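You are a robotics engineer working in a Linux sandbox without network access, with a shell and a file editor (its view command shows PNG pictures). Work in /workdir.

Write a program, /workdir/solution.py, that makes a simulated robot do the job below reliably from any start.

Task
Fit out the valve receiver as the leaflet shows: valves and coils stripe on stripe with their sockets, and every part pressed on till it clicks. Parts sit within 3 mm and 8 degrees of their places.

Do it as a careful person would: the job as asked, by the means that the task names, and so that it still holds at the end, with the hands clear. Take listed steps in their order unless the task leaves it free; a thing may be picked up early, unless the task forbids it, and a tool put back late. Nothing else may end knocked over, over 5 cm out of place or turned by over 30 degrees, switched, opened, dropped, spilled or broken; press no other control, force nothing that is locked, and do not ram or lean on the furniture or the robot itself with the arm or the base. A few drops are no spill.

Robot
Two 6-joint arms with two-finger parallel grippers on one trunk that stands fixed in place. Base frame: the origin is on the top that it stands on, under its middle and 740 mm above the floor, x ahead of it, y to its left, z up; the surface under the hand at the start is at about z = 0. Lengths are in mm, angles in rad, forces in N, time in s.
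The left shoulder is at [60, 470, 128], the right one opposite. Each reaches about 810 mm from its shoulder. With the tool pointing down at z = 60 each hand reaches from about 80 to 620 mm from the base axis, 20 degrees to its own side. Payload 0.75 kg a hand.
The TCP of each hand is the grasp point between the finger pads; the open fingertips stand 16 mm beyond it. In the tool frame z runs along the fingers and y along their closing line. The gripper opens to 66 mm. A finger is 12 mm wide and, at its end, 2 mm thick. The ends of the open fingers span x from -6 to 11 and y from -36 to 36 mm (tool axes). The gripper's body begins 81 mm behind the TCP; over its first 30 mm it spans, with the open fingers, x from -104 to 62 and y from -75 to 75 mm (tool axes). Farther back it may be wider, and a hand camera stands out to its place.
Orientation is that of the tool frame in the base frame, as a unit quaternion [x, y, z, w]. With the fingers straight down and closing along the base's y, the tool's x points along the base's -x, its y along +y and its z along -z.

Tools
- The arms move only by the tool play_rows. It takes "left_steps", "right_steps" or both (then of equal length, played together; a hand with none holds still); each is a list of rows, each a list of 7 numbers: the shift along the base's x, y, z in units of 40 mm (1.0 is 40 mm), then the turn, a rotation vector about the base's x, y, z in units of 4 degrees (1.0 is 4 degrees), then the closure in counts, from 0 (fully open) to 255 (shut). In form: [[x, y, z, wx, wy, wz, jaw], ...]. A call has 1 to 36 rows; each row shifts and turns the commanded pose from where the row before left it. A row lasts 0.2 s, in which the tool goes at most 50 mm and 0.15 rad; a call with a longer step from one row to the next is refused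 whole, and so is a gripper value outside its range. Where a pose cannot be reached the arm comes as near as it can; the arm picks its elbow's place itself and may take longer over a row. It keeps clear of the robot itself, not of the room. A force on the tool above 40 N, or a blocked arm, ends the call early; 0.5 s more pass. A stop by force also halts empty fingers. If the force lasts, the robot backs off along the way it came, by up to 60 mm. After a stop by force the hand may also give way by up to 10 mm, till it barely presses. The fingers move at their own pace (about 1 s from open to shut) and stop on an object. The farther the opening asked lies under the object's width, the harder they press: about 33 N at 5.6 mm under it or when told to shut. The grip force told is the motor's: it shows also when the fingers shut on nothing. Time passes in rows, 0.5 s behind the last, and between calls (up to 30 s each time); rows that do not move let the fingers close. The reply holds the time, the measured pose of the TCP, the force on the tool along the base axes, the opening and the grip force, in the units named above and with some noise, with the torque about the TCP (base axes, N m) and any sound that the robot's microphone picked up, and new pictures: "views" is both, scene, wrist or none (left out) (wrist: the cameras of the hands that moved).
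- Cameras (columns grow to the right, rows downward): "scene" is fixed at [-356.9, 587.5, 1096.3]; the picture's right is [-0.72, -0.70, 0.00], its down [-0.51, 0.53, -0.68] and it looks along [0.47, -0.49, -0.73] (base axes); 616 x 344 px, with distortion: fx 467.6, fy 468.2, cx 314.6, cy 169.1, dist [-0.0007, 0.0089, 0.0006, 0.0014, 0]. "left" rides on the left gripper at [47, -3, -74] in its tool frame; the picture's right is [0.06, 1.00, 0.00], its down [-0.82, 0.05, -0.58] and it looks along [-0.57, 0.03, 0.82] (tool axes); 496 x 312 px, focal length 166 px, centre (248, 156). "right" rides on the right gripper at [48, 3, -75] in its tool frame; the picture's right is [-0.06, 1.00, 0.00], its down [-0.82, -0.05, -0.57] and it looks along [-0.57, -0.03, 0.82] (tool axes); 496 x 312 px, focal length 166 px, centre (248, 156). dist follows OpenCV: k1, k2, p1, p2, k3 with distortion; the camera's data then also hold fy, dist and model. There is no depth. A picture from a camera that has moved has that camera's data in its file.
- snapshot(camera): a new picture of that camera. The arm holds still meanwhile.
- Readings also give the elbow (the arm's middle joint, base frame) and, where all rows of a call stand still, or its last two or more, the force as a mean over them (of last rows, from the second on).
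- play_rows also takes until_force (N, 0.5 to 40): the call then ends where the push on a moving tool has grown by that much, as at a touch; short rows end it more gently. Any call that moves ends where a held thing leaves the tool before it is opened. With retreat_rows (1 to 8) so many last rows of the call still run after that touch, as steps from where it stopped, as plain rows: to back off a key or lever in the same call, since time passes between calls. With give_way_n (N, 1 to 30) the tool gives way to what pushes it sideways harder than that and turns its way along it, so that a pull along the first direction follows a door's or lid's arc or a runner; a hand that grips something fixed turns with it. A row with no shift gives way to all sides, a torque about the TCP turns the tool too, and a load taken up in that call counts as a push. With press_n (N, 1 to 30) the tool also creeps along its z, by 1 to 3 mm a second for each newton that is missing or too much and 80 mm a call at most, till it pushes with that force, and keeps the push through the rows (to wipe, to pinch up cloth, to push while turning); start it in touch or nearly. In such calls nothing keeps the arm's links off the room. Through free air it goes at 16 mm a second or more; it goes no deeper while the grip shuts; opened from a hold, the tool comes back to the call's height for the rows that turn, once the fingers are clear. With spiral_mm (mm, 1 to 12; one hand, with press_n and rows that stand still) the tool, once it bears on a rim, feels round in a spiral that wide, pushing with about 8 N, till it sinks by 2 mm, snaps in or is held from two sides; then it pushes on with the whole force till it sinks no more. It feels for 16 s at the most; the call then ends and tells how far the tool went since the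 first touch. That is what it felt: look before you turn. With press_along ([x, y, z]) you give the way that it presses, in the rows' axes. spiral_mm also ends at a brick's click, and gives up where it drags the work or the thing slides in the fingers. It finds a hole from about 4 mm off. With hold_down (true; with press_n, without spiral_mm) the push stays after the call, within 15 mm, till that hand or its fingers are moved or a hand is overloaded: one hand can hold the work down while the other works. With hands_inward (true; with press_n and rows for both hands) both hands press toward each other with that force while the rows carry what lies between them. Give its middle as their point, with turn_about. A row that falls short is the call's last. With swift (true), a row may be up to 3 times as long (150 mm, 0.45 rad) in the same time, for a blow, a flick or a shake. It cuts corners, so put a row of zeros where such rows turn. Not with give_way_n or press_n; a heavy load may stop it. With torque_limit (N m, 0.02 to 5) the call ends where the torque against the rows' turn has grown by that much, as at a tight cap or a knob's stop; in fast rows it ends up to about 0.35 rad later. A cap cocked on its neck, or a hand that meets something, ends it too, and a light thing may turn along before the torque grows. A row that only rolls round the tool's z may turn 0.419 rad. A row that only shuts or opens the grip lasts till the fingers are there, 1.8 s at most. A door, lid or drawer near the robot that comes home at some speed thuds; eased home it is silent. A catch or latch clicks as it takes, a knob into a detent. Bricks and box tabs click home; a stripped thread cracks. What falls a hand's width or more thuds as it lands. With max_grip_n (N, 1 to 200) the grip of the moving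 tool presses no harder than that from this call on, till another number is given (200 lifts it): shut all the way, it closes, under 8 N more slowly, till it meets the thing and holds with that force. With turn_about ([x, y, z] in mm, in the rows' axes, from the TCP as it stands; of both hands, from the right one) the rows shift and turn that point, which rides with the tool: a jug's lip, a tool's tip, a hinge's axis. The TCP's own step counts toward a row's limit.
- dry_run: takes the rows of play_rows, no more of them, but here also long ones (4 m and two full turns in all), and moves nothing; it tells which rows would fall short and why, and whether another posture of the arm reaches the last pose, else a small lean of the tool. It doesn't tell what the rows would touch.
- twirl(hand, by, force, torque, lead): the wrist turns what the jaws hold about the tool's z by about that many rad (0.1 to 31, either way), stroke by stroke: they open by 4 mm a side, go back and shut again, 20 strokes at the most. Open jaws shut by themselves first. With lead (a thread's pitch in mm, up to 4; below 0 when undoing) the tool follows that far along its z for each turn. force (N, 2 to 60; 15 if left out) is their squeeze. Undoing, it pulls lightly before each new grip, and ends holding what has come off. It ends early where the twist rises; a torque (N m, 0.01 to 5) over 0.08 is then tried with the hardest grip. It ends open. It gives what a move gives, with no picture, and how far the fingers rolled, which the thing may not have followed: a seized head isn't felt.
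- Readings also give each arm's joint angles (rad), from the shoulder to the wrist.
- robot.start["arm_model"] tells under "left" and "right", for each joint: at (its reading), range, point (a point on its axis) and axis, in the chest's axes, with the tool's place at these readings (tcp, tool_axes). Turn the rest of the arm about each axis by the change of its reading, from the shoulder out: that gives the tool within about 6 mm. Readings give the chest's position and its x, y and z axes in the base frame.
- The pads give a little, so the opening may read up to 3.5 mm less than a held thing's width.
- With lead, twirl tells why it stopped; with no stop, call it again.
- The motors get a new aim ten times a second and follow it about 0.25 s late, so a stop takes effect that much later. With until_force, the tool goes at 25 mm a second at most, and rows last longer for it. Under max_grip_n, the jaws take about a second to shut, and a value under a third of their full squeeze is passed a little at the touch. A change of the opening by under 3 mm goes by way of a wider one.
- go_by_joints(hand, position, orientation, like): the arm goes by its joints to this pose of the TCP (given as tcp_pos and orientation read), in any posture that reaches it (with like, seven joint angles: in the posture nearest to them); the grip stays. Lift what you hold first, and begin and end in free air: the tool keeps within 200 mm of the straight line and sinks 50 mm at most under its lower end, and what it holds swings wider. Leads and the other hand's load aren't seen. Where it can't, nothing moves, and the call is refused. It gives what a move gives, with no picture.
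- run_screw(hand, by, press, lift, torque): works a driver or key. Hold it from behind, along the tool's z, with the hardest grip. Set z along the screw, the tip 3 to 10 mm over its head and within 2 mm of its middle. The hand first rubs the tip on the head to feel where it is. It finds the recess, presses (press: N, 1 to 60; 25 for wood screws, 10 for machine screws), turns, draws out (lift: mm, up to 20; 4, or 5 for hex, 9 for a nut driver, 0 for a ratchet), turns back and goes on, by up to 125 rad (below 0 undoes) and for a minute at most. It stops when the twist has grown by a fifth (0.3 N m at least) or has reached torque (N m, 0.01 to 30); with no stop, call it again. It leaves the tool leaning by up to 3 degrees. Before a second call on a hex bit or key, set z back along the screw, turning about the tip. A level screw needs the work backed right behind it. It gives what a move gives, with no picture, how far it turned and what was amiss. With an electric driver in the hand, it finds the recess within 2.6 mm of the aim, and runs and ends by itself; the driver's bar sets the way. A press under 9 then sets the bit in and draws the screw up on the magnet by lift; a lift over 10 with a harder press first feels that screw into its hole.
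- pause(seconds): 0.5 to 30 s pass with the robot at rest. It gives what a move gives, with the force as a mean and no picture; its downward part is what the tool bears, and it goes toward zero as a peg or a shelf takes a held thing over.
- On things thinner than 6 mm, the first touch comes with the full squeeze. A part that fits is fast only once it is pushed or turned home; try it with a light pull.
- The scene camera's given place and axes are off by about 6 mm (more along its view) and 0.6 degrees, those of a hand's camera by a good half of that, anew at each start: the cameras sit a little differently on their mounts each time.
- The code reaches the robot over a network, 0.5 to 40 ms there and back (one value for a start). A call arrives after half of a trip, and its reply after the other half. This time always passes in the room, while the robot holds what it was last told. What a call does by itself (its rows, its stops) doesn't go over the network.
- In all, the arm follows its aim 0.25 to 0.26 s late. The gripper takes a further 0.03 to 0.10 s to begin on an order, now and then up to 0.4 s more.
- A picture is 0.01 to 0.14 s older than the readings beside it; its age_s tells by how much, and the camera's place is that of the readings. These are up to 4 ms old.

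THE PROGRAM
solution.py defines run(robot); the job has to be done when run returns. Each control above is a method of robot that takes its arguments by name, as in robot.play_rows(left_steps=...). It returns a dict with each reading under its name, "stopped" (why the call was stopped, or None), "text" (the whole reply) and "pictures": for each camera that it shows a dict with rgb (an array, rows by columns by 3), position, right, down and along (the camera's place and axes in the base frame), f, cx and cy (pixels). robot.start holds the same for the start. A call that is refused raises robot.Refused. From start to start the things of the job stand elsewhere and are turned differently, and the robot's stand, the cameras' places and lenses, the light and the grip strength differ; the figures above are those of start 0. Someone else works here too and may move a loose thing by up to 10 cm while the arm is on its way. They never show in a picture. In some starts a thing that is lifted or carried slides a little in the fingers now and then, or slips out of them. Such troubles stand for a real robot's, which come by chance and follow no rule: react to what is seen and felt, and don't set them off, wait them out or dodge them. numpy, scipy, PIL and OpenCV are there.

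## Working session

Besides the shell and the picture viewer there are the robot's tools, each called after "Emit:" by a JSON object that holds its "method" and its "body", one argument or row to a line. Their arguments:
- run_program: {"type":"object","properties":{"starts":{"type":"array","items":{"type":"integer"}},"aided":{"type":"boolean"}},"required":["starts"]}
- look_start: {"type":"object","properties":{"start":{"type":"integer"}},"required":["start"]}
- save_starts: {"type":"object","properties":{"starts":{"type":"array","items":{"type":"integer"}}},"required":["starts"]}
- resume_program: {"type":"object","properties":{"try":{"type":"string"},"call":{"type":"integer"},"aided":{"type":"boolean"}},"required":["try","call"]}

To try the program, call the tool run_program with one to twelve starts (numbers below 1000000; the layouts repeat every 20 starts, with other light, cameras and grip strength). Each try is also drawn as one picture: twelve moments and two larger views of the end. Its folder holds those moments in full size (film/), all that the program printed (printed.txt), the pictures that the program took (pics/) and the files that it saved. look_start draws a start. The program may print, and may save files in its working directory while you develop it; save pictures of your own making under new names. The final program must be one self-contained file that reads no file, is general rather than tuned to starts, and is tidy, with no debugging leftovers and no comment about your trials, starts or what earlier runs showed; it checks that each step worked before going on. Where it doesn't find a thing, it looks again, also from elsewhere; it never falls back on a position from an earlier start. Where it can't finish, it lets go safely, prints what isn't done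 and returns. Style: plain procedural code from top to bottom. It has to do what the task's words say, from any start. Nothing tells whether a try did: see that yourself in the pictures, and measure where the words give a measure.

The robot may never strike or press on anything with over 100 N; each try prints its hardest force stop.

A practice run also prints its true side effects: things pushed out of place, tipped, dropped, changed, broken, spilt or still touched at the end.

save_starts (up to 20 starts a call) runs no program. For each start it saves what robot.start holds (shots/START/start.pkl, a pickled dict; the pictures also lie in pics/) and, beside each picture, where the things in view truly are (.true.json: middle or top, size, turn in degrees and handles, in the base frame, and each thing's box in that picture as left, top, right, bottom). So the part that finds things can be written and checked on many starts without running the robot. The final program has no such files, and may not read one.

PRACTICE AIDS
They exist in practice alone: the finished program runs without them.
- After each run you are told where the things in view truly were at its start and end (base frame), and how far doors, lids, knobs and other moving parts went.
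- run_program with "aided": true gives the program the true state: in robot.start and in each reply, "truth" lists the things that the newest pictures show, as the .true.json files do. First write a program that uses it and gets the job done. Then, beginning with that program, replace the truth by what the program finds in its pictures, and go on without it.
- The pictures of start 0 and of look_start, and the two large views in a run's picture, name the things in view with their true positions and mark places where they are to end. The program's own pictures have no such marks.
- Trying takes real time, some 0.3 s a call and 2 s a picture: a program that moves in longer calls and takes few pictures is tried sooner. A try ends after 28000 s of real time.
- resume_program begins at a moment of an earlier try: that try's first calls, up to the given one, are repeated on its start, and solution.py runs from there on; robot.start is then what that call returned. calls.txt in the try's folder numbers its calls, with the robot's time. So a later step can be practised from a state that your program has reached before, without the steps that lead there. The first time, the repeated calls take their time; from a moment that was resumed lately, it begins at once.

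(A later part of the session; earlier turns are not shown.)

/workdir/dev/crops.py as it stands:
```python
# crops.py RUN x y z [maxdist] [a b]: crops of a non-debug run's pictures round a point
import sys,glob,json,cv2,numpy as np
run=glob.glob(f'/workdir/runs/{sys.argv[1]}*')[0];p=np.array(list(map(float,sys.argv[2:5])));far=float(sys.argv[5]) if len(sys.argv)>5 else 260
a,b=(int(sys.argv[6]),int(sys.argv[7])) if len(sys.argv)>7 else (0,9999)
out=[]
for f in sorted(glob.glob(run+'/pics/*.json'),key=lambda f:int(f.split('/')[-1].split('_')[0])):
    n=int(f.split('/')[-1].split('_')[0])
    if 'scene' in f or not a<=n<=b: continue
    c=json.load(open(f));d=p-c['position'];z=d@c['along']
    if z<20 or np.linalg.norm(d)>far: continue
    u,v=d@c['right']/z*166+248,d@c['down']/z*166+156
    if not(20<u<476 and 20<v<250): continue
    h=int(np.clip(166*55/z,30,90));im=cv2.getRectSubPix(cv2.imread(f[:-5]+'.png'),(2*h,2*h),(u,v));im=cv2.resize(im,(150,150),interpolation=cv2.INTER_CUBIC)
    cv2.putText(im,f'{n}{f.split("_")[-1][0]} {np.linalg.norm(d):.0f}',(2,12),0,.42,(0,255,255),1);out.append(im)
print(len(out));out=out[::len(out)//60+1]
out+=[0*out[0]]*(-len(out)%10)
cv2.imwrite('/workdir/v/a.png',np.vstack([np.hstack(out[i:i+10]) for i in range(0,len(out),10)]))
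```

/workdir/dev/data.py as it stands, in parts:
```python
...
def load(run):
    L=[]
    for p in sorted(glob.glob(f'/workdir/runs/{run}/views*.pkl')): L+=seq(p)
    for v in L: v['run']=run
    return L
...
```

Emit:
{"method": "run_program", "body": {
  "starts": [607,608,609,610,611,612,613,614]
}}

```text
start 607: the program ran to its end; ended at 942 s after 537 calls; force stops 0; side effects: none; picture: runs/041_start607/film.png
truly, at the start (base frame, mm): small valve middle [183.0, -43.0, 41.0], turned -48.0 degrees; small valve middle [222.0, 184.0, 24.0], turned 140.0 degrees; tall valve middle [239.0, -168.0, 30.0], turned 64.0 degrees; black metal valve middle [489.0, -271.0, 25.0], turned -77.0 degrees; red coil middle [524.0, 9.0, 24.0], turned 118.0 degrees; green coil middle [184.0, -272.0, 40.0], turned -45.0 degrees; blue crystal middle [353.0, -397.0, 8.0], turned -3.0 degrees; yellow crystal middle [490.0, -335.0, 14.0], turned 131.0 degrees; screening can middle [497.0, 158.0, 56.0], turned 178.0 degrees; fluted knob middle [171.0, 77.0, 11.0], turned 130.0 degrees; screening can middle [520.0, 74.0, 56.0], turned 120.0 degrees; fluted knob middle [291.0, 175.0, 20.0], turned 26.0 degrees; orange t-shirt middle [278.0, 398.0, 51.0], its own corners (two of the hem, then the upper outer ends) [[279.0, 484.0, 1.0], [250.0, 446.0, 2.0], [187.0, 320.0, 1.0], [207.0, 464.0, 1.0]], the middle of its top edge [241.0, 344.0, 77.0], 11% lying open; green t-shirt middle [329.0, -518.0, 42.0], its own corners (two of the hem, then the upper outer ends) [[293.0, -397.0, 2.0], [195.0, -551.0, 11.0], [266.0, -576.0, 11.0], [343.0, -465.0, 1.0]], the middle of its top edge [277.0, -623.0, 8.0], 12% lying open; grey caddy middle [319.0, 688.0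, 21.0], turned -90.0 degrees; receiver chassis middle [374.0, -64.0, 65.0], turned -90.0 degrees
truly, at the end (base frame, mm): tall valve middle [372.0, -50.0, 117.0], turned -88.0 degrees; black metal valve middle [366.0, -120.0, 103.0], turned -89.0 degrees; red coil middle [432.0, -12.0, 101.0], turned -89.0 degrees; green coil middle [374.0, 20.0, 101.0], turned -89.0 degrees; blue crystal middle [312.0, -24.0, 81.0], turned 91.0 degrees; yellow crystal middle [312.0, -80.0, 81.0], turned 88.0 degrees; screening can middle [431.0, 52.0, 106.0], turned 159.0 degrees; fluted knob middle [315.0, 48.0, 76.0], turned 115.0 degrees; screening can middle [432.0, -76.0, 106.0], turned -178.0 degrees; fluted knob middle [316.0, -164.0, 76.0], turned -19.0 degrees; orange t-shirt middle [278.0, 398.0, 51.0], its own corners (two of the hem, then the upper outer ends) [[279.0, 484.0, 1.0], [250.0, 446.0, 2.0], [187.0, 320.0, 1.0], [207.0, 464.0, 1.0]], the middle of its top edge [241.0, 344.0, 77.0], 11% lying open; green t-shirt middle [329.0, -518.0, 42.0], its own corners (two of the hem, then the upper outer ends) [[293.0, -397.0, 2.0], [195.0, -551.0, 11.0], [266.0, -576.0, 11.0], [343.0, -464.0, 1.0]], the middle of its top edge [277.0, -623.0, 8.0], 12% lying open; folded blue t-shirt middle [582.0, 387.0, 29.0], turned -89.0 degrees; folded blue t-shirt middle [588.0, 394.0, 10.0], turned -91.0 degrees; receiver chassis middle [374.0, -64.0, 65.0], turned -90.0 degrees
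Every part is pressed home.

start 608: the program ran to its end; ended at 1128 s after 627 calls; force stops 0; side effects: none; picture: runs/041_start608/film.png
truly, at the start (base frame, mm): small valve middle [214.0, 49.0, 22.0], turned 92.0 degrees; small valve middle [240.0, -139.0, 24.0], turned -59.0 degrees; tall valve middle [506.0, -148.0, 30.0], turned -87.0 degrees; black metal valve middle [299.0, -316.0, 24.0], turned -178.0 degrees; red coil middle [195.0, -21.0, 40.0], turned 114.0 degrees; green coil middle [418.0, -357.0, 23.0], turned 165.0 degrees; blue crystal middle [535.0, -379.0, 5.0], turned 67.0 degrees; yellow crystal middle [244.0, -314.0, 14.0], turned -55.0 degrees; screening can middle [278.0, 125.0, 56.0], turned -125.0 degrees; fluted knob middle [133.0, 37.0, 11.0], turned -34.0 degrees; screening can middle [472.0, 122.0, 56.0], turned -90.0 degrees; fluted knob middle [205.0, 245.0, 11.0], turned -62.0 degrees; orange t-shirt middle [278.0, 398.0, 51.0], its own corners (two of the hem, then the upper outer ends) [[279.0, 484.0, 1.0], [250.0, 446.0, 2.0], [187.0, 320.0, 1.0], [208.0, 464.0, 1.0]], the middle of its top edge [241.0, 344.0, 77.0], 11% lying open; green t-shirt middle [328.0, -518.0, 42.0], its own corners (two of the hem, then the upper outer ends) [[292.0, -397.0, 2.0], [195.0, -551.0, 11.0], [265.0, -576.0, 11.0], [342.0, -465.0, 1.0]], the middle of its top edge [277.0, -623.0, 8.0], 12% lying open; grey caddy middle [319.0, 688.0, 21.0], turned -90.0 degrees; receiver chassis middle [374.0, -64.0, 65.0], turned -90.0 degrees
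truly, at the end (base frame, mm): tall valve middle [372.0, -50.0, 117.0], turned -89.0 degrees; black metal valve middle [366.0, -120.0, 103.0], turned -89.0 degrees; red coil middle [432.0, -12.0, 101.0], turned -91.0 degrees; green coil middle [374.0, 20.0, 101.0], turned -91.0 degrees; blue crystal middle [312.0, -24.0, 81.0], turned 90.0 degrees; yellow crystal middle [312.0, -80.0, 81.0], turned 90.0 degrees; screening can middle [432.0, -76.0, 106.0], turned -156.0 degrees; fluted knob middle [316.0, 48.0, 76.0], turned 9.0 degrees; screening can middle [432.0, 52.0, 106.0], turned -68.0 degrees; fluted knob middle [316.0, -164.0, 76.0], turned -149.0 degrees; orange t-shirt middle [278.0, 398.0, 51.0], its own corners (two of the hem, then the upper outer ends) [[279.0, 484.0, 1.0], [250.0, 446.0, 2.0], [187.0, 320.0, 1.0], [208.0, 464.0, 1.0]], the middle of its top edge [241.0, 344.0, 77.0], 11% lying open; green t-shirt middle [328.0, -518.0, 42.0], its own corners (two of the hem, then the upper outer ends) [[292.0, -397.0, 2.0], [195.0, -551.0, 11.0], [265.0, -576.0, 11.0], [342.0, -465.0, 1.0]], the middle of its top edge [277.0, -623.0, 8.0], 12% lying open; grey caddy middle [319.0, 688.0, 21.0], turned -90.0 degrees; folded blue t-shirt middle [583.0, 387.0, 29.0], turned -89.0 degrees; folded blue t-shirt middle [588.0, 393.0, 10.0], turned -91.0 degrees; receiver chassis middle [374.0, -64.0, 65.0], turned -90.0 degrees
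Every part is pressed home.

start 609: the program ran to its end; ended at 1224 s after 648 calls; force stops 0; side effects: none; picture: runs/041_start609/film.png
truly, at the start (base frame, mm): small valve middle [221.0, 74.0, 24.0], turned 25.0 degrees; small valve middle [523.0, -78.0, 24.0], turned 40.0 degrees; tall valve middle [500.0, -347.0, 30.0], turned -119.0 degrees; black metal valve middle [187.0, -257.0, 42.0], turned -52.0 degrees; red coil middle [308.0, -331.0, 25.0], turned -174.0 degrees; green coil middle [402.0, -263.0, 25.0], turned -27.0 degrees; blue crystal middle [203.0, 30.0, 10.0], turned -14.0 degrees; yellow crystal middle [174.0, -94.0, 5.0], turned -22.0 degrees; screening can middle [613.0, 182.0, 47.0], turned 8.0 degrees; fluted knob middle [110.0, 133.0, 11.0], turned 99.0 degrees; screening can middle [508.0, 7.0, 56.0], turned -62.0 degrees; fluted knob middle [247.0, -37.0, 20.0], turned -14.0 degrees; receiver chassis middle [374.0, -64.0, 65.0], turned -90.0 degrees; blue work board middle [374.0, -64.0, 13.0], turned -90.0 degrees; orange t-shirt middle [278.0, 398.0, 51.0], its own corners (two of the hem, then the upper outer ends) [[279.0, 484.0, 1.0], [250.0, 446.0, 2.0], [187.0, 320.0, 1.0], [208.0, 464.0, 1.0]], the middle of its top edge [241.0, 344.0, 77.0], 11% lying open; receiver leaflet middle [660.0, -69.0, 133.0], turned -90.0 degrees
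truly, at the end (base frame, mm): tall valve middle [372.0, -50.0, 117.0], turned -88.0 degrees; black metal valve middle [366.0, -120.0, 103.0], turned -89.0 degrees; red coil middle [432.0, -12.0, 101.0], turned -91.0 degrees; green coil middle [374.0, 20.0, 101.0], turned -90.0 degrees; blue crystal middle [312.0, -24.0, 81.0], turned 89.0 degrees; yellow crystal middle [312.0, -80.0, 81.0], turned 90.0 degrees; screening can middle [432.0, 52.0, 106.0], turned 23.0 degrees; fluted knob middle [316.0, -164.0, 76.0], turned -7.0 degrees; screening can middle [432.0, -76.0, 106.0], turned -93.0 degrees; fluted knob middle [316.0, 48.0, 76.0], turned -58.0 degrees; orange t-shirt middle [278.0, 398.0, 51.0], its own corners (two of the hem, then the upper outer ends) [[279.0, 484.0, 1.0], [250.0, 446.0, 2.0], [187.0, 320.0, 1.0], [208.0, 464.0, 1.0]], the middle of its top edge [241.0, 344.0, 77.0], 11% lying open; green t-shirt middle [328.0, -518.0, 42.0], its own corners (two of the hem, then the upper outer ends) [[292.0, -397.0, 2.0], [195.0, -551.0, 11.0], [265.0, -576.0, 11.0], [342.0, -465.0, 1.0]], the middle of its top edge [277.0, -623.0, 8.0], 12% lying open; grey caddy middle [319.0, 688.0, 21.0], turned -90.0 degrees; folded blue t-shirt middle [583.0, 387.0, 29.0], turned -89.0 degrees; folded blue t-shirt middle [588.0, 393.0, 10.0], turned -91.0 degrees; receiver chassis middle [374.0, -64.0, 65.0], turned -90.0 degrees
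Every part is pressed home.

start 610: the program ran to its end; ended at 971 s after 555 calls; force stops 0; side effects: none; picture: runs/041_start610/film.png
truly, at the start (base frame, mm): small valve middle [501.0, 128.0, 24.0], turned 100.0 degrees; small valve middle [220.0, 201.0, 23.0], turned 66.0 degrees; tall valve middle [485.0, -351.0, 30.0], turned -18.0 degrees; black metal valve middle [544.0, -333.0, 42.0], turned 88.0 degrees; red coil middle [222.0, -13.0, 24.0], turned 82.0 degrees; green coil middle [313.0, -382.0, 16.0], turned -131.0 degrees; blue crystal middle [404.0, -355.0, 14.0], turned 127.0 degrees; yellow crystal middle [231.0, 28.0, 14.0], turned 95.0 degrees; screening can middle [519.0, 3.0, 56.0], turned 155.0 degrees; fluted knob middle [351.0, 252.0, 11.0], turned -159.0 degrees; screening can middle [437.0, 155.0, 56.0], turned -172.0 degrees; fluted knob middle [222.0, -78.0, 20.0], turned -68.0 degrees; receiver chassis middle [374.0, -64.0, 65.0], turned -90.0 degrees; blue work board middle [374.0, -64.0, 13.0], turned -90.0 degrees; receiver leaflet middle [659.0, -64.0, 133.0], turned -90.0 degrees; orange t-shirt middle [278.0, 398.0, 51.0], its own corners (two of the hem, then the upper outer ends) [[279.0, 484.0, 1.0], [250.0, 446.0, 2.0], [187.0, 320.0, 1.0], [208.0, 464.0, 1.0]], the middle of its top edge [241.0, 344.0, 77.0], 11% lying open
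truly, at the end (base frame, mm): tall valve middle [372.0, -50.0, 117.0], turned -90.0 degrees; black metal valve middle [366.0, -120.0, 103.0], turned -89.0 degrees; red coil middle [432.0, -12.0, 101.0], turned -89.0 degrees; green coil middle [374.0, 20.0, 101.0], turned -90.0 degrees; blue crystal middle [312.0, -24.0, 81.0], turned 90.0 degrees; yellow crystal middle [312.0, -80.0, 81.0], turned 90.0 degrees; screening can middle [432.0, -76.0, 106.0], turned 141.0 degrees; fluted knob middle [316.0, -164.0, 76.0], turned 67.0 degrees; screening can middle [432.0, 52.0, 106.0], turned 157.0 degrees; fluted knob middle [316.0, 48.0, 76.0], turned -71.0 degrees; orange t-shirt middle [278.0, 398.0, 51.0], its own corners (two of the hem, then the upper outer ends) [[279.0, 484.0, 1.0], [250.0, 446.0, 2.0], [187.0, 320.0, 1.0], [208.0, 464.0, 1.0]], the middle of its top edge [241.0, 344.0, 77.0], 11% lying open; green t-shirt middle [329.0, -518.0, 42.0], its own corners (two of the hem, then the upper outer ends) [[292.0, -397.0, 2.0], [195.0, -551.0, 11.0], [265.0, -576.0, 11.0], [342.0, -465.0, 1.0]], the middle of its top edge [277.0, -623.0, 8.0], 12% lying open; folded blue t-shirt middle [583.0, 387.0, 29.0], turned -89.0 degrees; receiver chassis middle [374.0, -64.0, 65.0], turned -90.0 degrees; folded blue t-shirt middle [588.0, 393.0, 10.0], turned -91.0 degrees; blue work board middle [374.0, -64.0, 13.0], turned -90.0 degrees
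Every part is pressed home.

start 611: the program ran to its end; ended at 1103 s after 606 calls; force stops 0; side effects: none; picture: runs/041_start611/film.png
truly, at the start (base frame, mm): small valve middle [223.0, 81.0, 24.0], turned 30.0 degrees; small valve middle [305.0, 214.0, 24.0], turned -53.0 degrees; tall valve middle [216.0, -192.0, 29.0], turned -6.0 degrees; black metal valve middle [550.0, -326.0, 42.0], turned 118.0 degrees; red coil middle [207.0, 8.0, 23.0], turned -54.0 degrees; green coil middle [532.0, -391.0, 40.0], turned 164.0 degrees; blue crystal middle [185.0, -307.0, 5.0], turned -2.0 degrees; yellow crystal middle [188.0, -91.0, 5.0], turned 111.0 degrees; screening can middle [520.0, 14.0, 56.0], turned 127.0 degrees; fluted knob middle [223.0, 197.0, 20.0], turned -171.0 degrees; screening can middle [512.0, 121.0, 56.0], turned -126.0 degrees; fluted knob middle [107.0, 12.0, 11.0], turned -152.0 degrees; receiver chassis middle [374.0, -64.0, 65.0], turned -90.0 degrees; blue work board middle [374.0, -64.0, 13.0], turned -90.0 degrees; receiver leaflet middle [659.0, -64.0, 133.0], turned -90.0 degrees; green t-shirt middle [329.0, -518.0, 42.0], its own corners (two of the hem, then the upper outer ends) [[293.0, -397.0, 2.0], [195.0, -551.0, 11.0], [266.0, -576.0, 11.0], [343.0, -464.0, 1.0]], the middle of its top edge [277.0, -623.0, 8.0], 12% lying open
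truly, at the end (base frame, mm): tall valve middle [372.0, -50.0, 117.0], turned -89.0 degrees; black metal valve middle [366.0, -120.0, 103.0], turned -89.0 degrees; red coil middle [432.0, -12.0, 101.0], turned -90.0 degrees; green coil middle [374.0, 20.0, 101.0], turned -88.0 degrees; blue crystal middle [312.0, -24.0, 81.0], turned 90.0 degrees; yellow crystal middle [312.0, -80.0, 81.0], turned 89.0 degrees; screening can middle [432.0, -76.0, 106.0], turned 121.0 degrees; fluted knob middle [316.0, 48.0, 76.0], turned -157.0 degrees; screening can middle [432.0, 52.0, 106.0], turned -112.0 degrees; fluted knob middle [316.0, -164.0, 76.0], turned 88.0 degrees; orange t-shirt middle [278.0, 398.0, 51.0], its own corners (two of the hem, then the upper outer ends) [[279.0, 484.0, 1.0], [250.0, 446.0, 2.0], [187.0, 320.0, 1.0], [207.0, 464.0, 1.0]], the middle of its top edge [241.0, 344.0, 77.0], 11% lying open; green t-shirt middle [329.0, -518.0, 42.0], its own corners (two of the hem, then the upper outer ends) [[292.0, -396.0, 2.0], [195.0, -551.0, 11.0], [266.0, -576.0, 11.0], [343.0, -464.0, 1.0]], the middle of its top edge [277.0, -623.0, 8.0], 12% lying open; grey caddy middle [319.0, 688.0, 21.0], turned -90.0 degrees; folded blue t-shirt middle [582.0, 387.0, 29.0], turned -89.0 degrees; folded blue t-shirt middle [588.0, 394.0, 10.0], turned -91.0 degrees; receiver chassis middle [374.0, -64.0, 65.0], turned -90.0 degrees
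Every part is pressed home.

start 612: the program ran to its end; ended at 1169 s after 624 calls; force stops 0; side effects: none; picture: runs/041_start612/film.png
truly, at the start (base frame, mm): small valve middle [146.0, 45.0, 15.0], turned -10.0 degrees; small valve middle [549.0, -85.0, 15.0], turned 2.0 degrees; tall valve middle [445.0, -369.0, 22.0], turned 75.0 degrees; black metal valve middle [550.0, -325.0, 42.0], turned 2.0 degrees; red coil middle [245.0, -71.0, 25.0], turned 34.0 degrees; green coil middle [177.0, -59.0, 40.0], turned 121.0 degrees; blue crystal middle [192.0, -304.0, 5.0], turned -10.0 degrees; yellow crystal middle [378.0, -388.0, 5.0], turned -179.0 degrees; screening can middle [557.0, 189.0, 47.0], turned -99.0 degrees; fluted knob middle [241.0, 219.0, 20.0], turned 30.0 degrees; screening can middle [488.0, 152.0, 56.0], turned 35.0 degrees; fluted knob middle [315.0, 122.0, 20.0], turned 150.0 degrees; receiver chassis middle [374.0, -64.0, 65.0], turned -90.0 degrees; blue work board middle [374.0, -64.0, 13.0], turned -90.0 degrees; receiver leaflet middle [659.0, -64.0, 133.0], turned -90.0 degrees; green t-shirt middle [328.0, -518.0, 42.0], its own corners (two of the hem, then the upper outer ends) [[292.0, -397.0, 2.0], [195.0, -551.0, 11.0], [265.0, -576.0, 11.0], [342.0, -465.0, 1.0]], the middle of its top edge [277.0, -623.0, 8.0], 12% lying open
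truly, at the end (base frame, mm): tall valve middle [372.0, -50.0, 117.0], turned -90.0 degrees; black metal valve middle [366.0, -120.0, 103.0], turned -88.0 degrees; red coil middle [432.0, -12.0, 101.0], turned -90.0 degrees; green coil middle [374.0, 20.0, 101.0], turned -89.0 degrees; blue crystal middle [312.0, -24.0, 81.0], turned -90.0 degrees; yellow crystal middle [312.0, -80.0, 81.0], turned -89.0 degrees; screening can middle [432.0, -76.0, 106.0], turned -69.0 degrees; fluted knob middle [316.0, 48.0, 76.0], turned 27.0 degrees; screening can middle [432.0, 52.0, 106.0], turned 22.0 degrees; fluted knob middle [316.0, -164.0, 76.0], turned 149.0 degrees; orange t-shirt middle [278.0, 398.0, 51.0], its own corners (two of the hem, then the upper outer ends) [[279.0, 484.0, 1.0], [250.0, 446.0, 2.0], [187.0, 320.0, 1.0], [208.0, 464.0, 1.0]], the middle of its top edge [241.0, 344.0, 77.0], 11% lying open; green t-shirt middle [329.0, -518.0, 42.0], its own corners (two of the hem, then the upper outer ends) [[292.0, -397.0, 2.0], [195.0, -550.0, 11.0], [265.0, -576.0, 11.0], [342.0, -465.0, 1.0]], the middle of its top edge [277.0, -623.0, 8.0], 12% lying open; grey caddy middle [319.0, 688.0, 21.0], turned -90.0 degrees; folded blue t-shirt middle [583.0, 387.0, 29.0], turned -89.0 degrees; folded blue t-shirt middle [588.0, 393.0, 10.0], turned -91.0 degrees; receiver chassis middle [374.0, -64.0, 65.0], turned -90.0 degrees
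Every part is pressed home.

start 613: the program ran to its end; ended at 1058 s after 604 calls; force stops 0; side effects: none; picture: runs/041_start613/film.png
truly, at the start (base frame, mm): small valve middle [490.0, 112.0, 24.0], turned 180.0 degrees; small valve middle [499.0, -119.0, 24.0], turned 179.0 degrees; tall valve middle [310.0, -340.0, 30.0], turned 68.0 degrees; black metal valve middle [495.0, -384.0, 42.0], turned -139.0 degrees; red coil middle [236.0, -257.0, 27.0], turned -101.0 degrees; green coil middle [504.0, -16.0, 25.0], turned -1.0 degrees; blue crystal middle [264.0, -186.0, 14.0], turned -60.0 degrees; yellow crystal middle [533.0, -247.0, 14.0], turned -22.0 degrees; screening can middle [431.0, 197.0, 56.0], turned 36.0 degrees; fluted knob middle [198.0, 229.0, 11.0], turned 46.0 degrees; screening can middle [295.0, 141.0, 56.0], turned -104.0 degrees; fluted knob middle [151.0, -90.0, 11.0], turned 106.0 degrees; receiver chassis middle [374.0, -64.0, 65.0], turned -90.0 degrees; green t-shirt middle [328.0, -518.0, 42.0], its own corners (two of the hem, then the upper outer ends) [[292.0, -397.0, 2.0], [195.0, -551.0, 11.0], [265.0, -576.0, 11.0], [342.0, -465.0, 1.0]], the middle of its top edge [277.0, -623.0, 8.0], 12% lying open; blue work board middle [374.0, -64.0, 13.0], turned -90.0 degrees; receiver leaflet middle [659.0, -64.0, 133.0], turned -90.0 degrees
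truly, at the end (base frame, mm): tall valve middle [372.0, -50.0, 117.0], turned -89.0 degrees; black metal valve middle [366.0, -120.0, 103.0], turned -89.0 degrees; red coil middle [432.0, -12.0, 101.0], turned -89.0 degrees; green coil middle [374.0, 20.0, 101.0], turned -89.0 degrees; blue crystal middle [312.0, -24.0, 81.0], turned 89.0 degrees; yellow crystal middle [312.0, -80.0, 81.0], turned 92.0 degrees; screening can middle [432.0, 52.0, 106.0], turned 53.0 degrees; fluted knob middle [316.0, -164.0, 76.0], turned 14.0 degrees; screening can middle [432.0, -76.0, 106.0], turned -133.0 degrees; fluted knob middle [316.0, 48.0, 76.0], turned 140.0 degrees; orange t-shirt middle [278.0, 398.0, 51.0], its own corners (two of the hem, then the upper outer ends) [[279.0, 484.0, 1.0], [250.0, 446.0, 2.0], [187.0, 320.0, 1.0], [208.0, 464.0, 1.0]], the middle of its top edge [241.0, 344.0, 77.0], 11% lying open; green t-shirt middle [328.0, -518.0, 42.0], its own corners (two of the hem, then the upper outer ends) [[292.0, -397.0, 2.0], [195.0, -551.0, 11.0], [265.0, -576.0, 11.0], [342.0, -465.0, 1.0]], the middle of its top edge [277.0, -623.0, 8.0], 12% lying open; grey caddy middle [319.0, 688.0, 21.0], turned -90.0 degrees; folded blue t-shirt middle [583.0, 387.0, 29.0], turned -89.0 degrees; folded blue t-shirt middle [588.0, 393.0, 10.0], turned -91.0 degrees; receiver chassis middle [374.0, -64.0, 65.0], turned -90.0 degrees
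Every part is pressed home.

start 614: the program ran to its end; ended at 1263 s after 657 calls; force stops 0; side effects: none; picture: runs/041_start614/film.png
truly, at the start (base frame, mm): small valve middle [141.0, 119.0, 15.0], turned -3.0 degrees; small valve middle [272.0, 179.0, 24.0], turned -149.0 degrees; tall valve middle [281.0, -282.0, 31.0], turned 95.0 degrees; black metal valve middle [207.0, -219.0, 22.0], turned -89.0 degrees; red coil middle [374.0, -334.0, 51.0], turned 150.0 degrees; green coil middle [227.0, -87.0, 24.0], turned 62.0 degrees; blue crystal middle [448.0, -388.0, 5.0], turned 103.0 degrees; yellow crystal middle [528.0, -294.0, 14.0], turned 127.0 degrees; screening can middle [522.0, 198.0, 56.0], turned -18.0 degrees; fluted knob middle [519.0, -38.0, 20.0], turned 180.0 degrees; screening can middle [449.0, 145.0, 56.0], turned -137.0 degrees; fluted knob middle [116.0, -18.0, 11.0], turned -63.0 degrees; orange t-shirt middle [278.0, 398.0, 51.0], its own corners (two of the hem, then the upper outer ends) [[279.0, 484.0, 1.0], [250.0, 446.0, 2.0], [187.0, 320.0, 1.0], [208.0, 464.0, 1.0]], the middle of its top edge [241.0, 344.0, 77.0], 11% lying open; receiver chassis middle [374.0, -64.0, 65.0], turned -90.0 degrees; folded blue t-shirt middle [583.0, 387.0, 29.0], turned -89.0 degrees; blue work board middle [374.0, -64.0, 13.0], turned -90.0 degrees
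truly, at the end (base frame, mm): tall valve middle [372.0, -50.0, 117.0], turned -89.0 degrees; black metal valve middle [366.0, -120.0, 103.0], turned -90.0 degrees; red coil middle [432.0, -12.0, 101.0], turned -90.0 degrees; green coil middle [374.0, 20.0, 101.0], turned -90.0 degrees; blue crystal middle [312.0, -24.0, 81.0], turned -90.0 degrees; yellow crystal middle [312.0, -80.0, 81.0], turned 90.0 degrees; screening can middle [432.0, -76.0, 106.0], turned -35.0 degrees; fluted knob middle [491.0, 35.0, 20.0], turned -163.0 degrees; screening can middle [432.0, 52.0, 106.0], turned -114.0 degrees; fluted knob middle [316.0, 48.0, 76.0], turned 13.0 degrees; orange t-shirt middle [278.0, 398.0, 51.0], its own corners (two of the hem, then the upper outer ends) [[279.0, 484.0, 1.0], [250.0, 446.0, 2.0], [187.0, 320.0, 1.0], [208.0, 464.0, 1.0]], the middle of its top edge [241.0, 344.0, 77.0], 11% lying open; green t-shirt middle [328.0, -518.0, 42.0], its own corners (two of the hem, then the upper outer ends) [[292.0, -397.0, 2.0], [195.0, -551.0, 11.0], [265.0, -576.0, 11.0], [342.0, -465.0, 1.0]], the middle of its top edge [277.0, -623.0, 8.0], 12% lying open; folded blue t-shirt middle [583.0, 387.0, 29.0], turned -89.0 degrees; folded blue t-shirt middle [588.0, 393.0, 10.0], turned -91.0 degrees; receiver chassis middle [374.0, -64.0, 65.0], turned -90.0 degrees
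Not fitted: fluted knob
```

```bash
cd /workdir; cd dev; python3 crops.py 041_start614 505 0 20 330; tail -60 ../runs/041_start614/calls.txt | tr '\n' ';' | cut -c1-1500
```

```text
63
598 1111.0 s play_rows;599 1111.0 s snapshot;600 1117.8 s play_rows;601 1117.8 s snapshot;602 1123.1 s play_rows;603 1123.1 s snapshot;604 1126.2 s play_rows;605 1130.3 s play_rows;606 1130.3 s snapshot;607 1133.2 s play_rows;608 1133.2 s snapshot;609 1138.3 s play_rows;610 1144.5 s play_rows;611 1144.5 s snapshot;612 1151.2 s play_rows;613 1151.2 s snapshot;614 1154.2 s play_rows;615 1154.2 s snapshot;616 1157.3 s play_rows;617 1161.4 s play_rows;618 1161.4 s snapshot;619 1164.3 s play_rows;620 1164.3 s snapshot;621 1169.5 s play_rows;622 1175.5 s play_rows;623 1175.5 s snapshot;624 1182.2 s play_rows;625 1182.2 s snapshot;626 1185.1 s play_rows;627 1185.1 s snapshot;628 1188.2 s play_rows;629 1192.4 s play_rows;630 1192.4 s snapshot;631 1195.3 s play_rows;632 1195.3 s snapshot;633 1200.4 s play_rows;634 1206.5 s play_rows;635 1206.5 s snapshot;636 1213.3 s play_rows;637 1213.3 s snapshot;638 1216.2 s play_rows;639 1216.2 s snapshot;640 1219.3 s play_rows;641 1223.5 s play_rows;642 1223.5 s snapshot;643 1226.4 s play_rows;644 1226.4 s snapshot;645 1231.5 s play_rows;646 1237.5 s play_rows;647 1237.6 s snapshot;648 1244.3 s play_rows;649 1244.3 s snapshot;650 1247.2 s play_rows;651 1247.2 s snapshot;652 1250.4 s play_rows;653 1254.5 s play_rows;654 1254.5 s snapshot;655 1257.4 s play_rows;656 1257.4 s snapshot;657 1262.7 s play_rows;
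```

View /workdir/v/a.png

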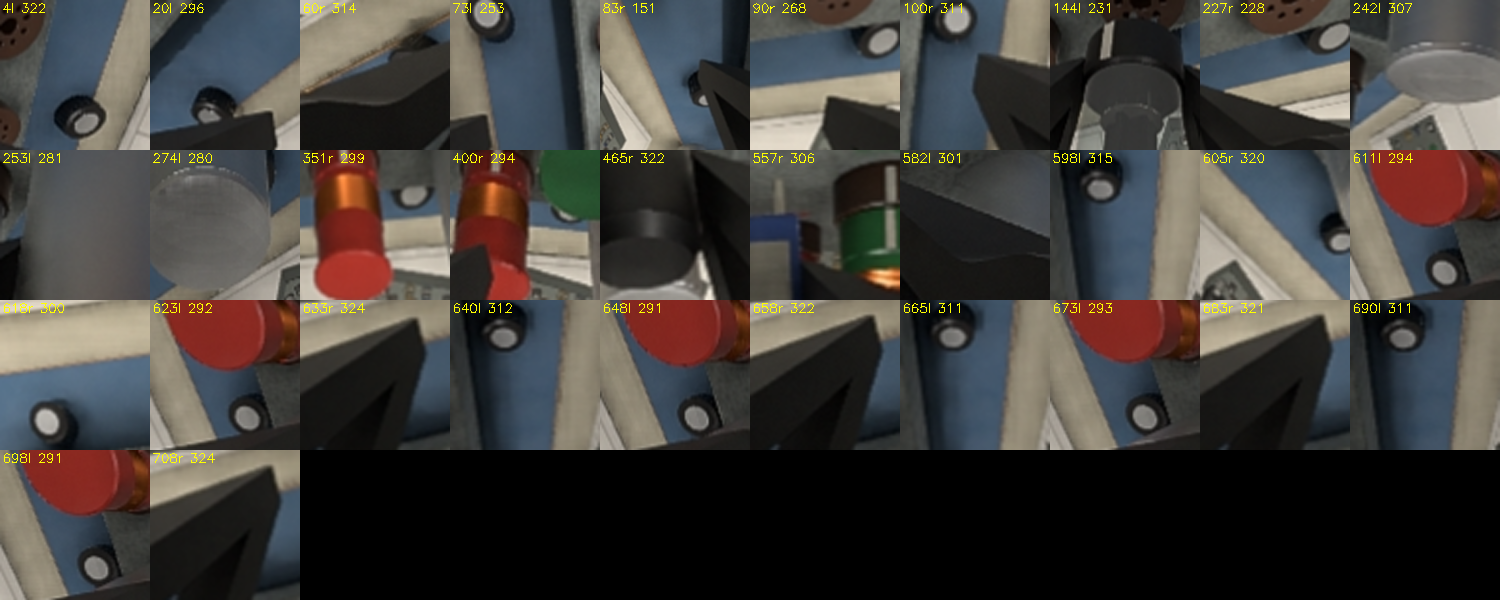

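```bash
cd /workdir; ls runs/041_start614/pics | grep png | sort -n | sed -n 20,50p | tr '\n' ' '; echo; sed -n 50,110p runs/041_start614/calls.txt | tr '\n' ';'; python3 - <<'E'
import cv2,numpy as np,glob,json
fs=sorted(glob.glob('/workdir/runs/041_start614/pics/*.png'),key=lambda f:int(f.split('/')[-1].split('_')[0]))
fs=[f for f in fs if 73<=int(f.split('/')[-1].split('_')[0])<=108 and 'scene' not in f][:12]
out=[]
for f in fs:
    im=cv2.imread(f);c=json.load(open(f[:-4]+'.json'))
    for p,col in (((519,-38,20),(0,255,0)),((491,35,20),(0,0,255))):
        d=np.array(p)-c['position'];z=d@c['along']
        if z>10: cv2.circle(im,(int(d@c['right']/z*166+248),int(d@c['down']/z*166+156)),14,col,1)
    cv2.putText(im,f.split('/')[-1],(2,12),0,.5,(0,255,255),1);out.append(im)
out+=[0*out[0]]*(-len(out)%3)
cv2.imwrite('/workdir/v/a.png',np.vstack([np.hstack(out[i:i+3]) for i in range(0,len(out),3)]))
E
```

```text
051_right.png 053_right.png 056_right.png 058_right.png 060_right.png 063_right.png 068_left.png 070_left.png 073_left.png 076_right.png 081_right.png 083_right.png 087_left.png 090_right.png 093_right.png 096_right.png 100_right.png 105_left.png 107_left.png 114_left.png 117_left.png 130_left.png 132_left.png 134_left.png 142_left.png 144_left.png 161_left.png 165_left.png 167_left.png 175_left.png 178_left.png 
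50 102.4 s play_rows;51 136.2 s play_rows;52 136.2 s snapshot;53 138.5 s play_rows;54 138.5 s snapshot;55 145.7 s play_rows;56 145.7 s snapshot;57 150.6 s play_rows;58 153.2 s play_rows;59 153.2 s snapshot;60 156.2 s play_rows;61 184.7 s play_rows;62 184.7 s snapshot;63 186.9 s play_rows;64 186.9 s snapshot;65 191.4 s play_rows;66 196.3 s play_rows;67 196.3 s snapshot;68 201.9 s play_rows;69 204.9 s play_rows;70 204.9 s snapshot;71 209.1 s play_rows;72 209.1 s snapshot;73 216.2 s play_rows;74 217.1 s play_rows;75 217.1 s snapshot;76 224.2 s play_rows;77 225.1 s play_rows;78 225.1 s snapshot;79 228.6 s play_rows;80 243.3 s play_rows;81 244.0 s play_rows;82 244.0 s snapshot;83 245.7 s play_rows;84 245.7 s snapshot;85 247.9 s play_rows;86 249.8 s play_rows;87 250.9 s play_rows;88 252.0 s play_rows;89 253.1 s play_rows;90 254.0 s play_rows;91 254.0 s snapshot;92 260.9 s play_rows;93 261.0 s snapshot;94 263.7 s play_rows;95 265.6 s play_rows;96 266.7 s play_rows;97 267.8 s play_rows;98 268.9 s play_rows;99 270.0 s play_rows;100 271.1 s play_rows;101 272.7 s play_rows;102 273.8 s play_rows;103 282.9 s play_rows;104 285.4 s play_rows;105 285.4 s snapshot;106 288.6 s play_rows;107 288.6 s snapshot;108 290.2 s play_rows;109 290.2 s snapshot;110 292.7 s play_rows;
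```

View /workdir/v/a.png

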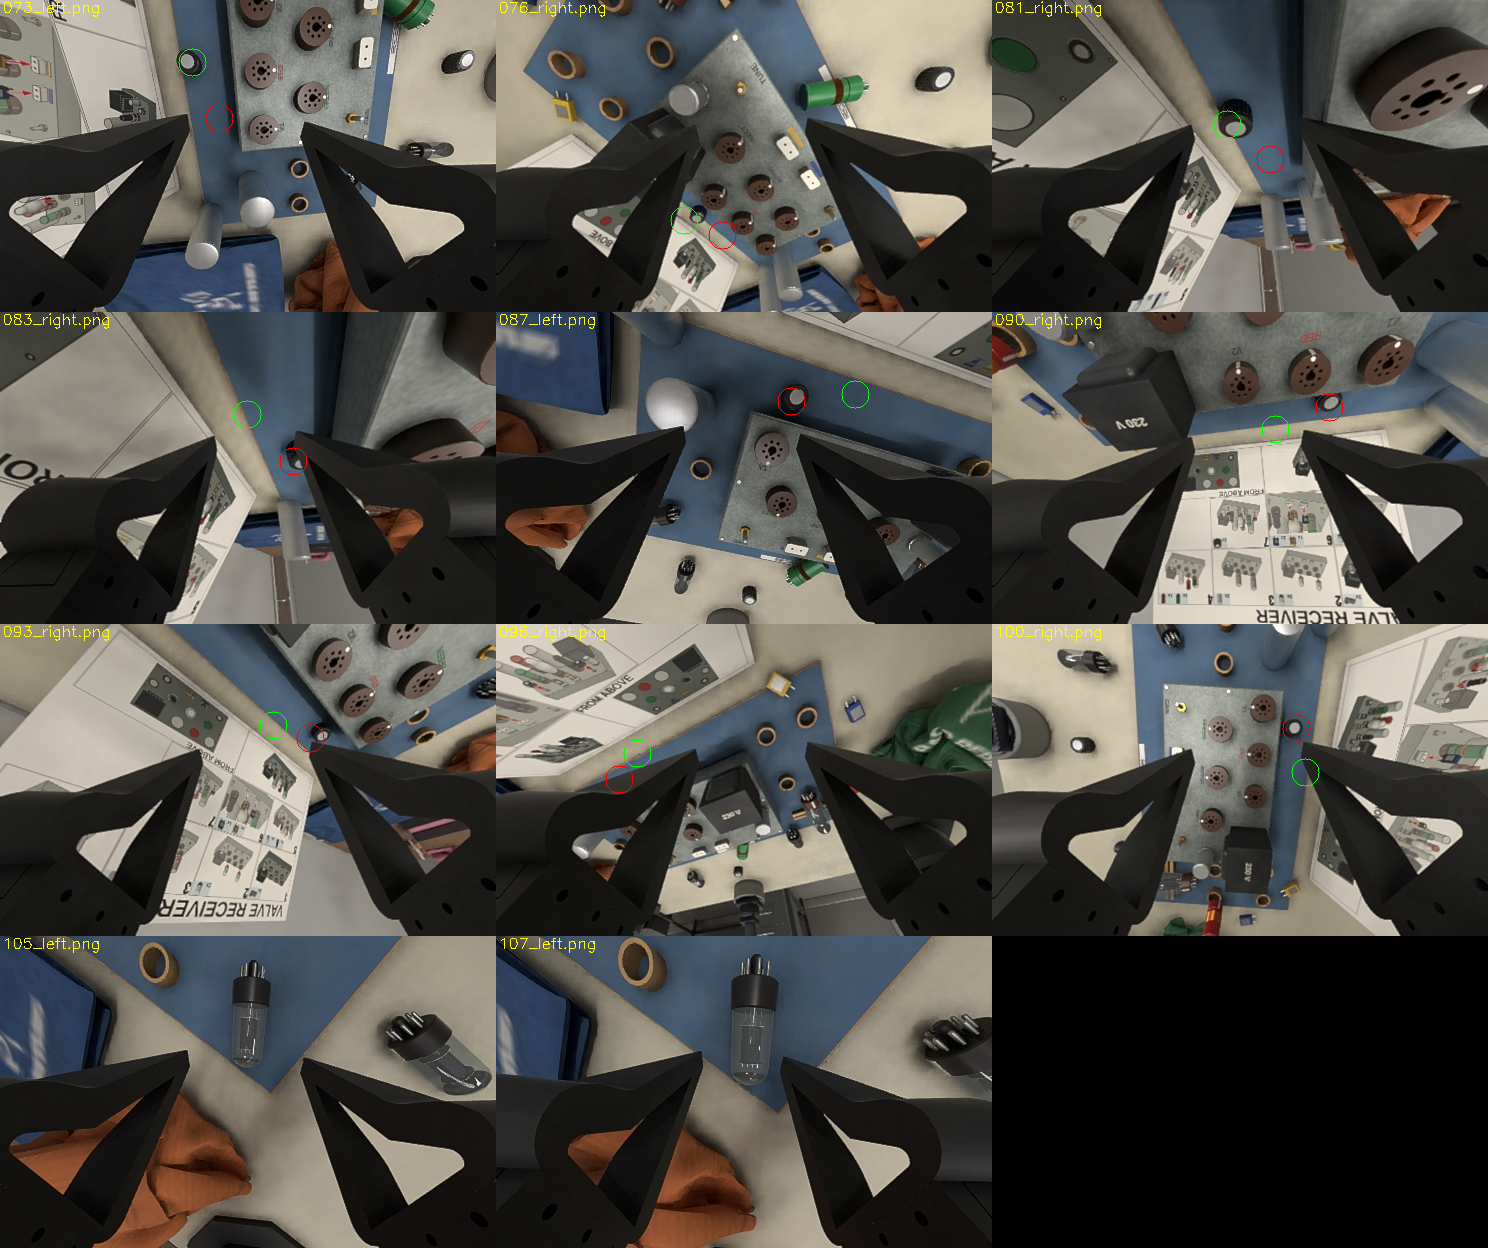

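```bash
cd /workdir/dev; cat t_mc.py; echo ------; cat lay.py; echo ------; cat fake.py | head -120
```

```text
# share of placements behind the chassis from which a part can be taken out
from rep import *
import time
w=full('023_start58',63);w.parts=[];gr=S.terrain();rng=np.random.default_rng(0);N=int(sys.argv[1])
for name,stand in (('blue crystal',0),('small valve',0),('tall valve',0),('screening can',0),('fluted knob',1),('red coil',1),('blue crystal',1)):
    kind=S.KINDS[name];part=S.new_part(kind,np.eye(4));t0=time.time();plan=S.make_plan(part,S.seat_of(S.steps_for(part)[-1]),gr);t1=time.time();C=[];bad=[]
    while len(C)<N:
        x,y,a=rng.uniform(495,545),rng.uniform(-180,90),rng.uniform(0,360)
        m=S.pose(S.rz(np.radians(a)),(x,y,9)) if stand else S.pose(S.rz(np.radians(a))@S.rx(np.pi/2),(x,y,9+kind.lying))@S.shift(0,0,-kind.length/2)
        P=S.apply(m,kind.points)
        if P[:,0].min()<474 or P[:,0].max()>562 or x>528: continue
        part.pose=w.board@S.shift(-374,64,0)@m
        if (S.height_at(gr,S.apply(part.pose,kind.points))[:,0]>P[:,2]+8).any(): continue
        c=S.choose_grasp(part,plan,gr,False).cost;C.append(c)
        if c>=1000: bad.append((int(x),int(y),int(a)))
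    C=np.array(C);print(name,stand,'never %.2f'%(C>=1000).mean(),'>70 %.2f'%(C>70).mean(),'median %.0f'%np.median(C),'t %.1f %.2f'%(t1-t0,(time.time()-t1)/N),len(plan.rests),bad[:7],flush=True)
------
import json,numpy as np
NAMES=('small valve','tall valve','black metal valve','red coil','green coil','blue crystal','yellow crystal','screening can','fluted knob')
def things(s):
    th={}
    for c in ['scene','left','right']:
        for t in json.load(open(f'/workdir/shots/{s}/pics/000_{c}.true.json'))['things']:
            th[(t['name'],tuple(t['centre']))]=t
    return list(th.values())
if __name__=='__main__':
  for s in range(20):
    T=things(s)
    print(s,' '.join('%s(%d,%d,%d|%d,%d)'%({'small valve':'sv','tall valve':'tv','black metal valve':'bv','red coil':'rc','green coil':'gc','blue crystal':'bx','yellow crystal':'yx','screening can':'can','fluted knob':'k'}[t['name']],*t['centre'],t['yaw'],t['tilt']) for t in T if t['name'] in NAMES))
  for s in range(20):
    print(s,[(t['name'],t['centre'],t.get('top_z')) for t in things(s) if t['name'] not in NAMES and 'chassis' not in t['name'] and 'board' not in t['name']])
------
# kinematic stand-in for the robot, to catch coding errors: renders with cast()
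import sys,pickle,types,os,numpy as np,cv2,json
sys.path.insert(0,'/workdir/dev');import lay
s=int(sys.argv[1]);os.makedirs('/tmp/fake',exist_ok=True);os.chdir('/tmp/fake');os.system('rm -f views*.pkl')
S=types.ModuleType('S');exec(compile(open('/workdir/solution.py').read(),'solution.py','exec'),S.__dict__)
from scipy.spatial.transform import Rotation as Ro
st=pickle.load(open(f'/workdir/shots/{s}/start.pkl','rb'))
class Fake:
    Refused=KeyboardInterrupt
    def __init__(f):
        f.t=0;f.M={h:S.pose(Ro.from_quat(st[h+'_orientation']).as_matrix(),st[h+'_tcp_pos']) for h in S.SHOULDERS};f.w={h:66. for h in f.M};f.held={h:None for h in f.M}
        f.mount={h:S.inverse(f.M[h])@S.pose(Ro.from_matrix(np.c_[p['right'],p['down'],p['along']]).as_matrix(),p['position']) for h in f.M for p in [st['pictures'][h]]}
        f.P=[]
        for t in lay.things(s):
            if t['name'] in S.KINDS:
                k=S.KINDS[t['name']];a=S.rz(np.radians(t['yaw']+90*(t['name']=='tall valve')))@S.rx(np.radians(t['tilt']));f.P.append([k,S.pose(a,np.array(t['centre'])-a[:,2]*k.length/2)])
        f.start=f.read();f.start['pictures']={h:dict(st['pictures'][h],rgb=f.render(h)) for h in f.M};f.start['pictures']['scene']=st['pictures']['scene']
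    def render(f,h):
        c=f.M[h]@f.mount[h];px=np.stack(np.meshgrid(np.arange(496.),np.arange(312.)),-1).reshape(-1,2)
        so=S.placed(S.shift(374,-64,0),S.receiver_solids())+S.placed(S.shift(565,-64,0),S.LEAFLET)+S.TABLE+[x for k,m in f.P for x in S.placed(m,k.solids+([S.box(-1.7,1.7,-k.stripe-.4,-k.stripe+1,14.5,28.5,(200,200,190))] if k.stripe else []))]
        im=S.cast(so,c[:3,3],S.rays_of(c,px))[2].reshape(312,496,3);im[S.finger_mask(f.mount[h],f.w[h],0)>0]=30
        return cv2.GaussianBlur(im,(0,0),.7).astype(np.uint8)
    def read(f):
        r=dict(time=f.t,stopped=None,text='')
        for h,M in f.M.items():
            q=S.backward(h,M)*([-1,1,1,-1,1,-1] if h=='left' else 1)
            r.update({h+'_tcp_pos':M[:3,3].copy(),h+'_orientation':Ro.from_matrix(M[:3,:3]).as_quat(),h+'_gripper_width':f.w[h],h+'_ft_force':[0.,0.,0.],h+'_grasp_force':33.,h+'_joint angles':[q[0],q[1],0,*q[2:]]})
        r['truth']=[dict(name=k.name,centre=list(S.apply(m,S.UP*k.length/2).round()),yaw=round(np.degrees(np.arctan2(m[0,2],-m[1,2]) if m[2,2]<.7 else np.arctan2(m[1,0],m[0,0]))),tilt=round(np.degrees(np.arccos(min(m[2,2],1))))) for k,m in f.P]
        return r
    def snapshot(f,camera): return dict(pictures={camera:dict(rgb=f.render(camera))},truth=f.read()['truth'],stopped=None)
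    def play_rows(f,left_steps=None,right_steps=None,turn_about=None,**k):
        heard=None
        for h,rows in(('left',left_steps),('right',right_steps)):
            if rows is None: continue
            assert 1<=len(rows)<=36
            for r in np.array(rows):
                assert np.linalg.norm(r[:3])<=1.25 and np.linalg.norm(r[3:6])*4<=8.6,r
                f.t+=.2;f.M[h]=S.nudged(f.M[h],np.r_[np.radians(r[3:6]*4),r[:3]*40]);w=66*(1-r[6]/255)
                if f.held[h] and w>f.w[h]: f.held[h]=None
                if not f.held[h] and w<1:
                    for p in f.P:
                        c=S.apply(S.inverse(p[1])@f.M[h],S.PAD)
                        if np.hypot(*c[:2])<14 and 0<c[2]<p[0].length: f.held[h]=(p,S.inverse(f.M[h])@p[1]);f.w[h]=min(p[0].holds,key=lambda x:abs(x[0]-c[2]))[1]-1
                if f.held[h]:
                    p=f.held[h][0];p[1]=f.M[h]@f.held[h][1]
                    for n,xy,z in S.STEPS:
                        if n==p[0].name and np.hypot(*(p[1][:2,3]-xy-[374,-64]))<4 and p[1][2,3]<z:
                            f.M[h][2,3]+=z-p[1][2,3];p[1][2,3]=z;heard='snap'
                else: f.w[h]=w
        f.t+=.5;r=f.read()
        if heard: r['heard']=heard
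        return r
if __name__=="__main__": S.run(Fake())
```

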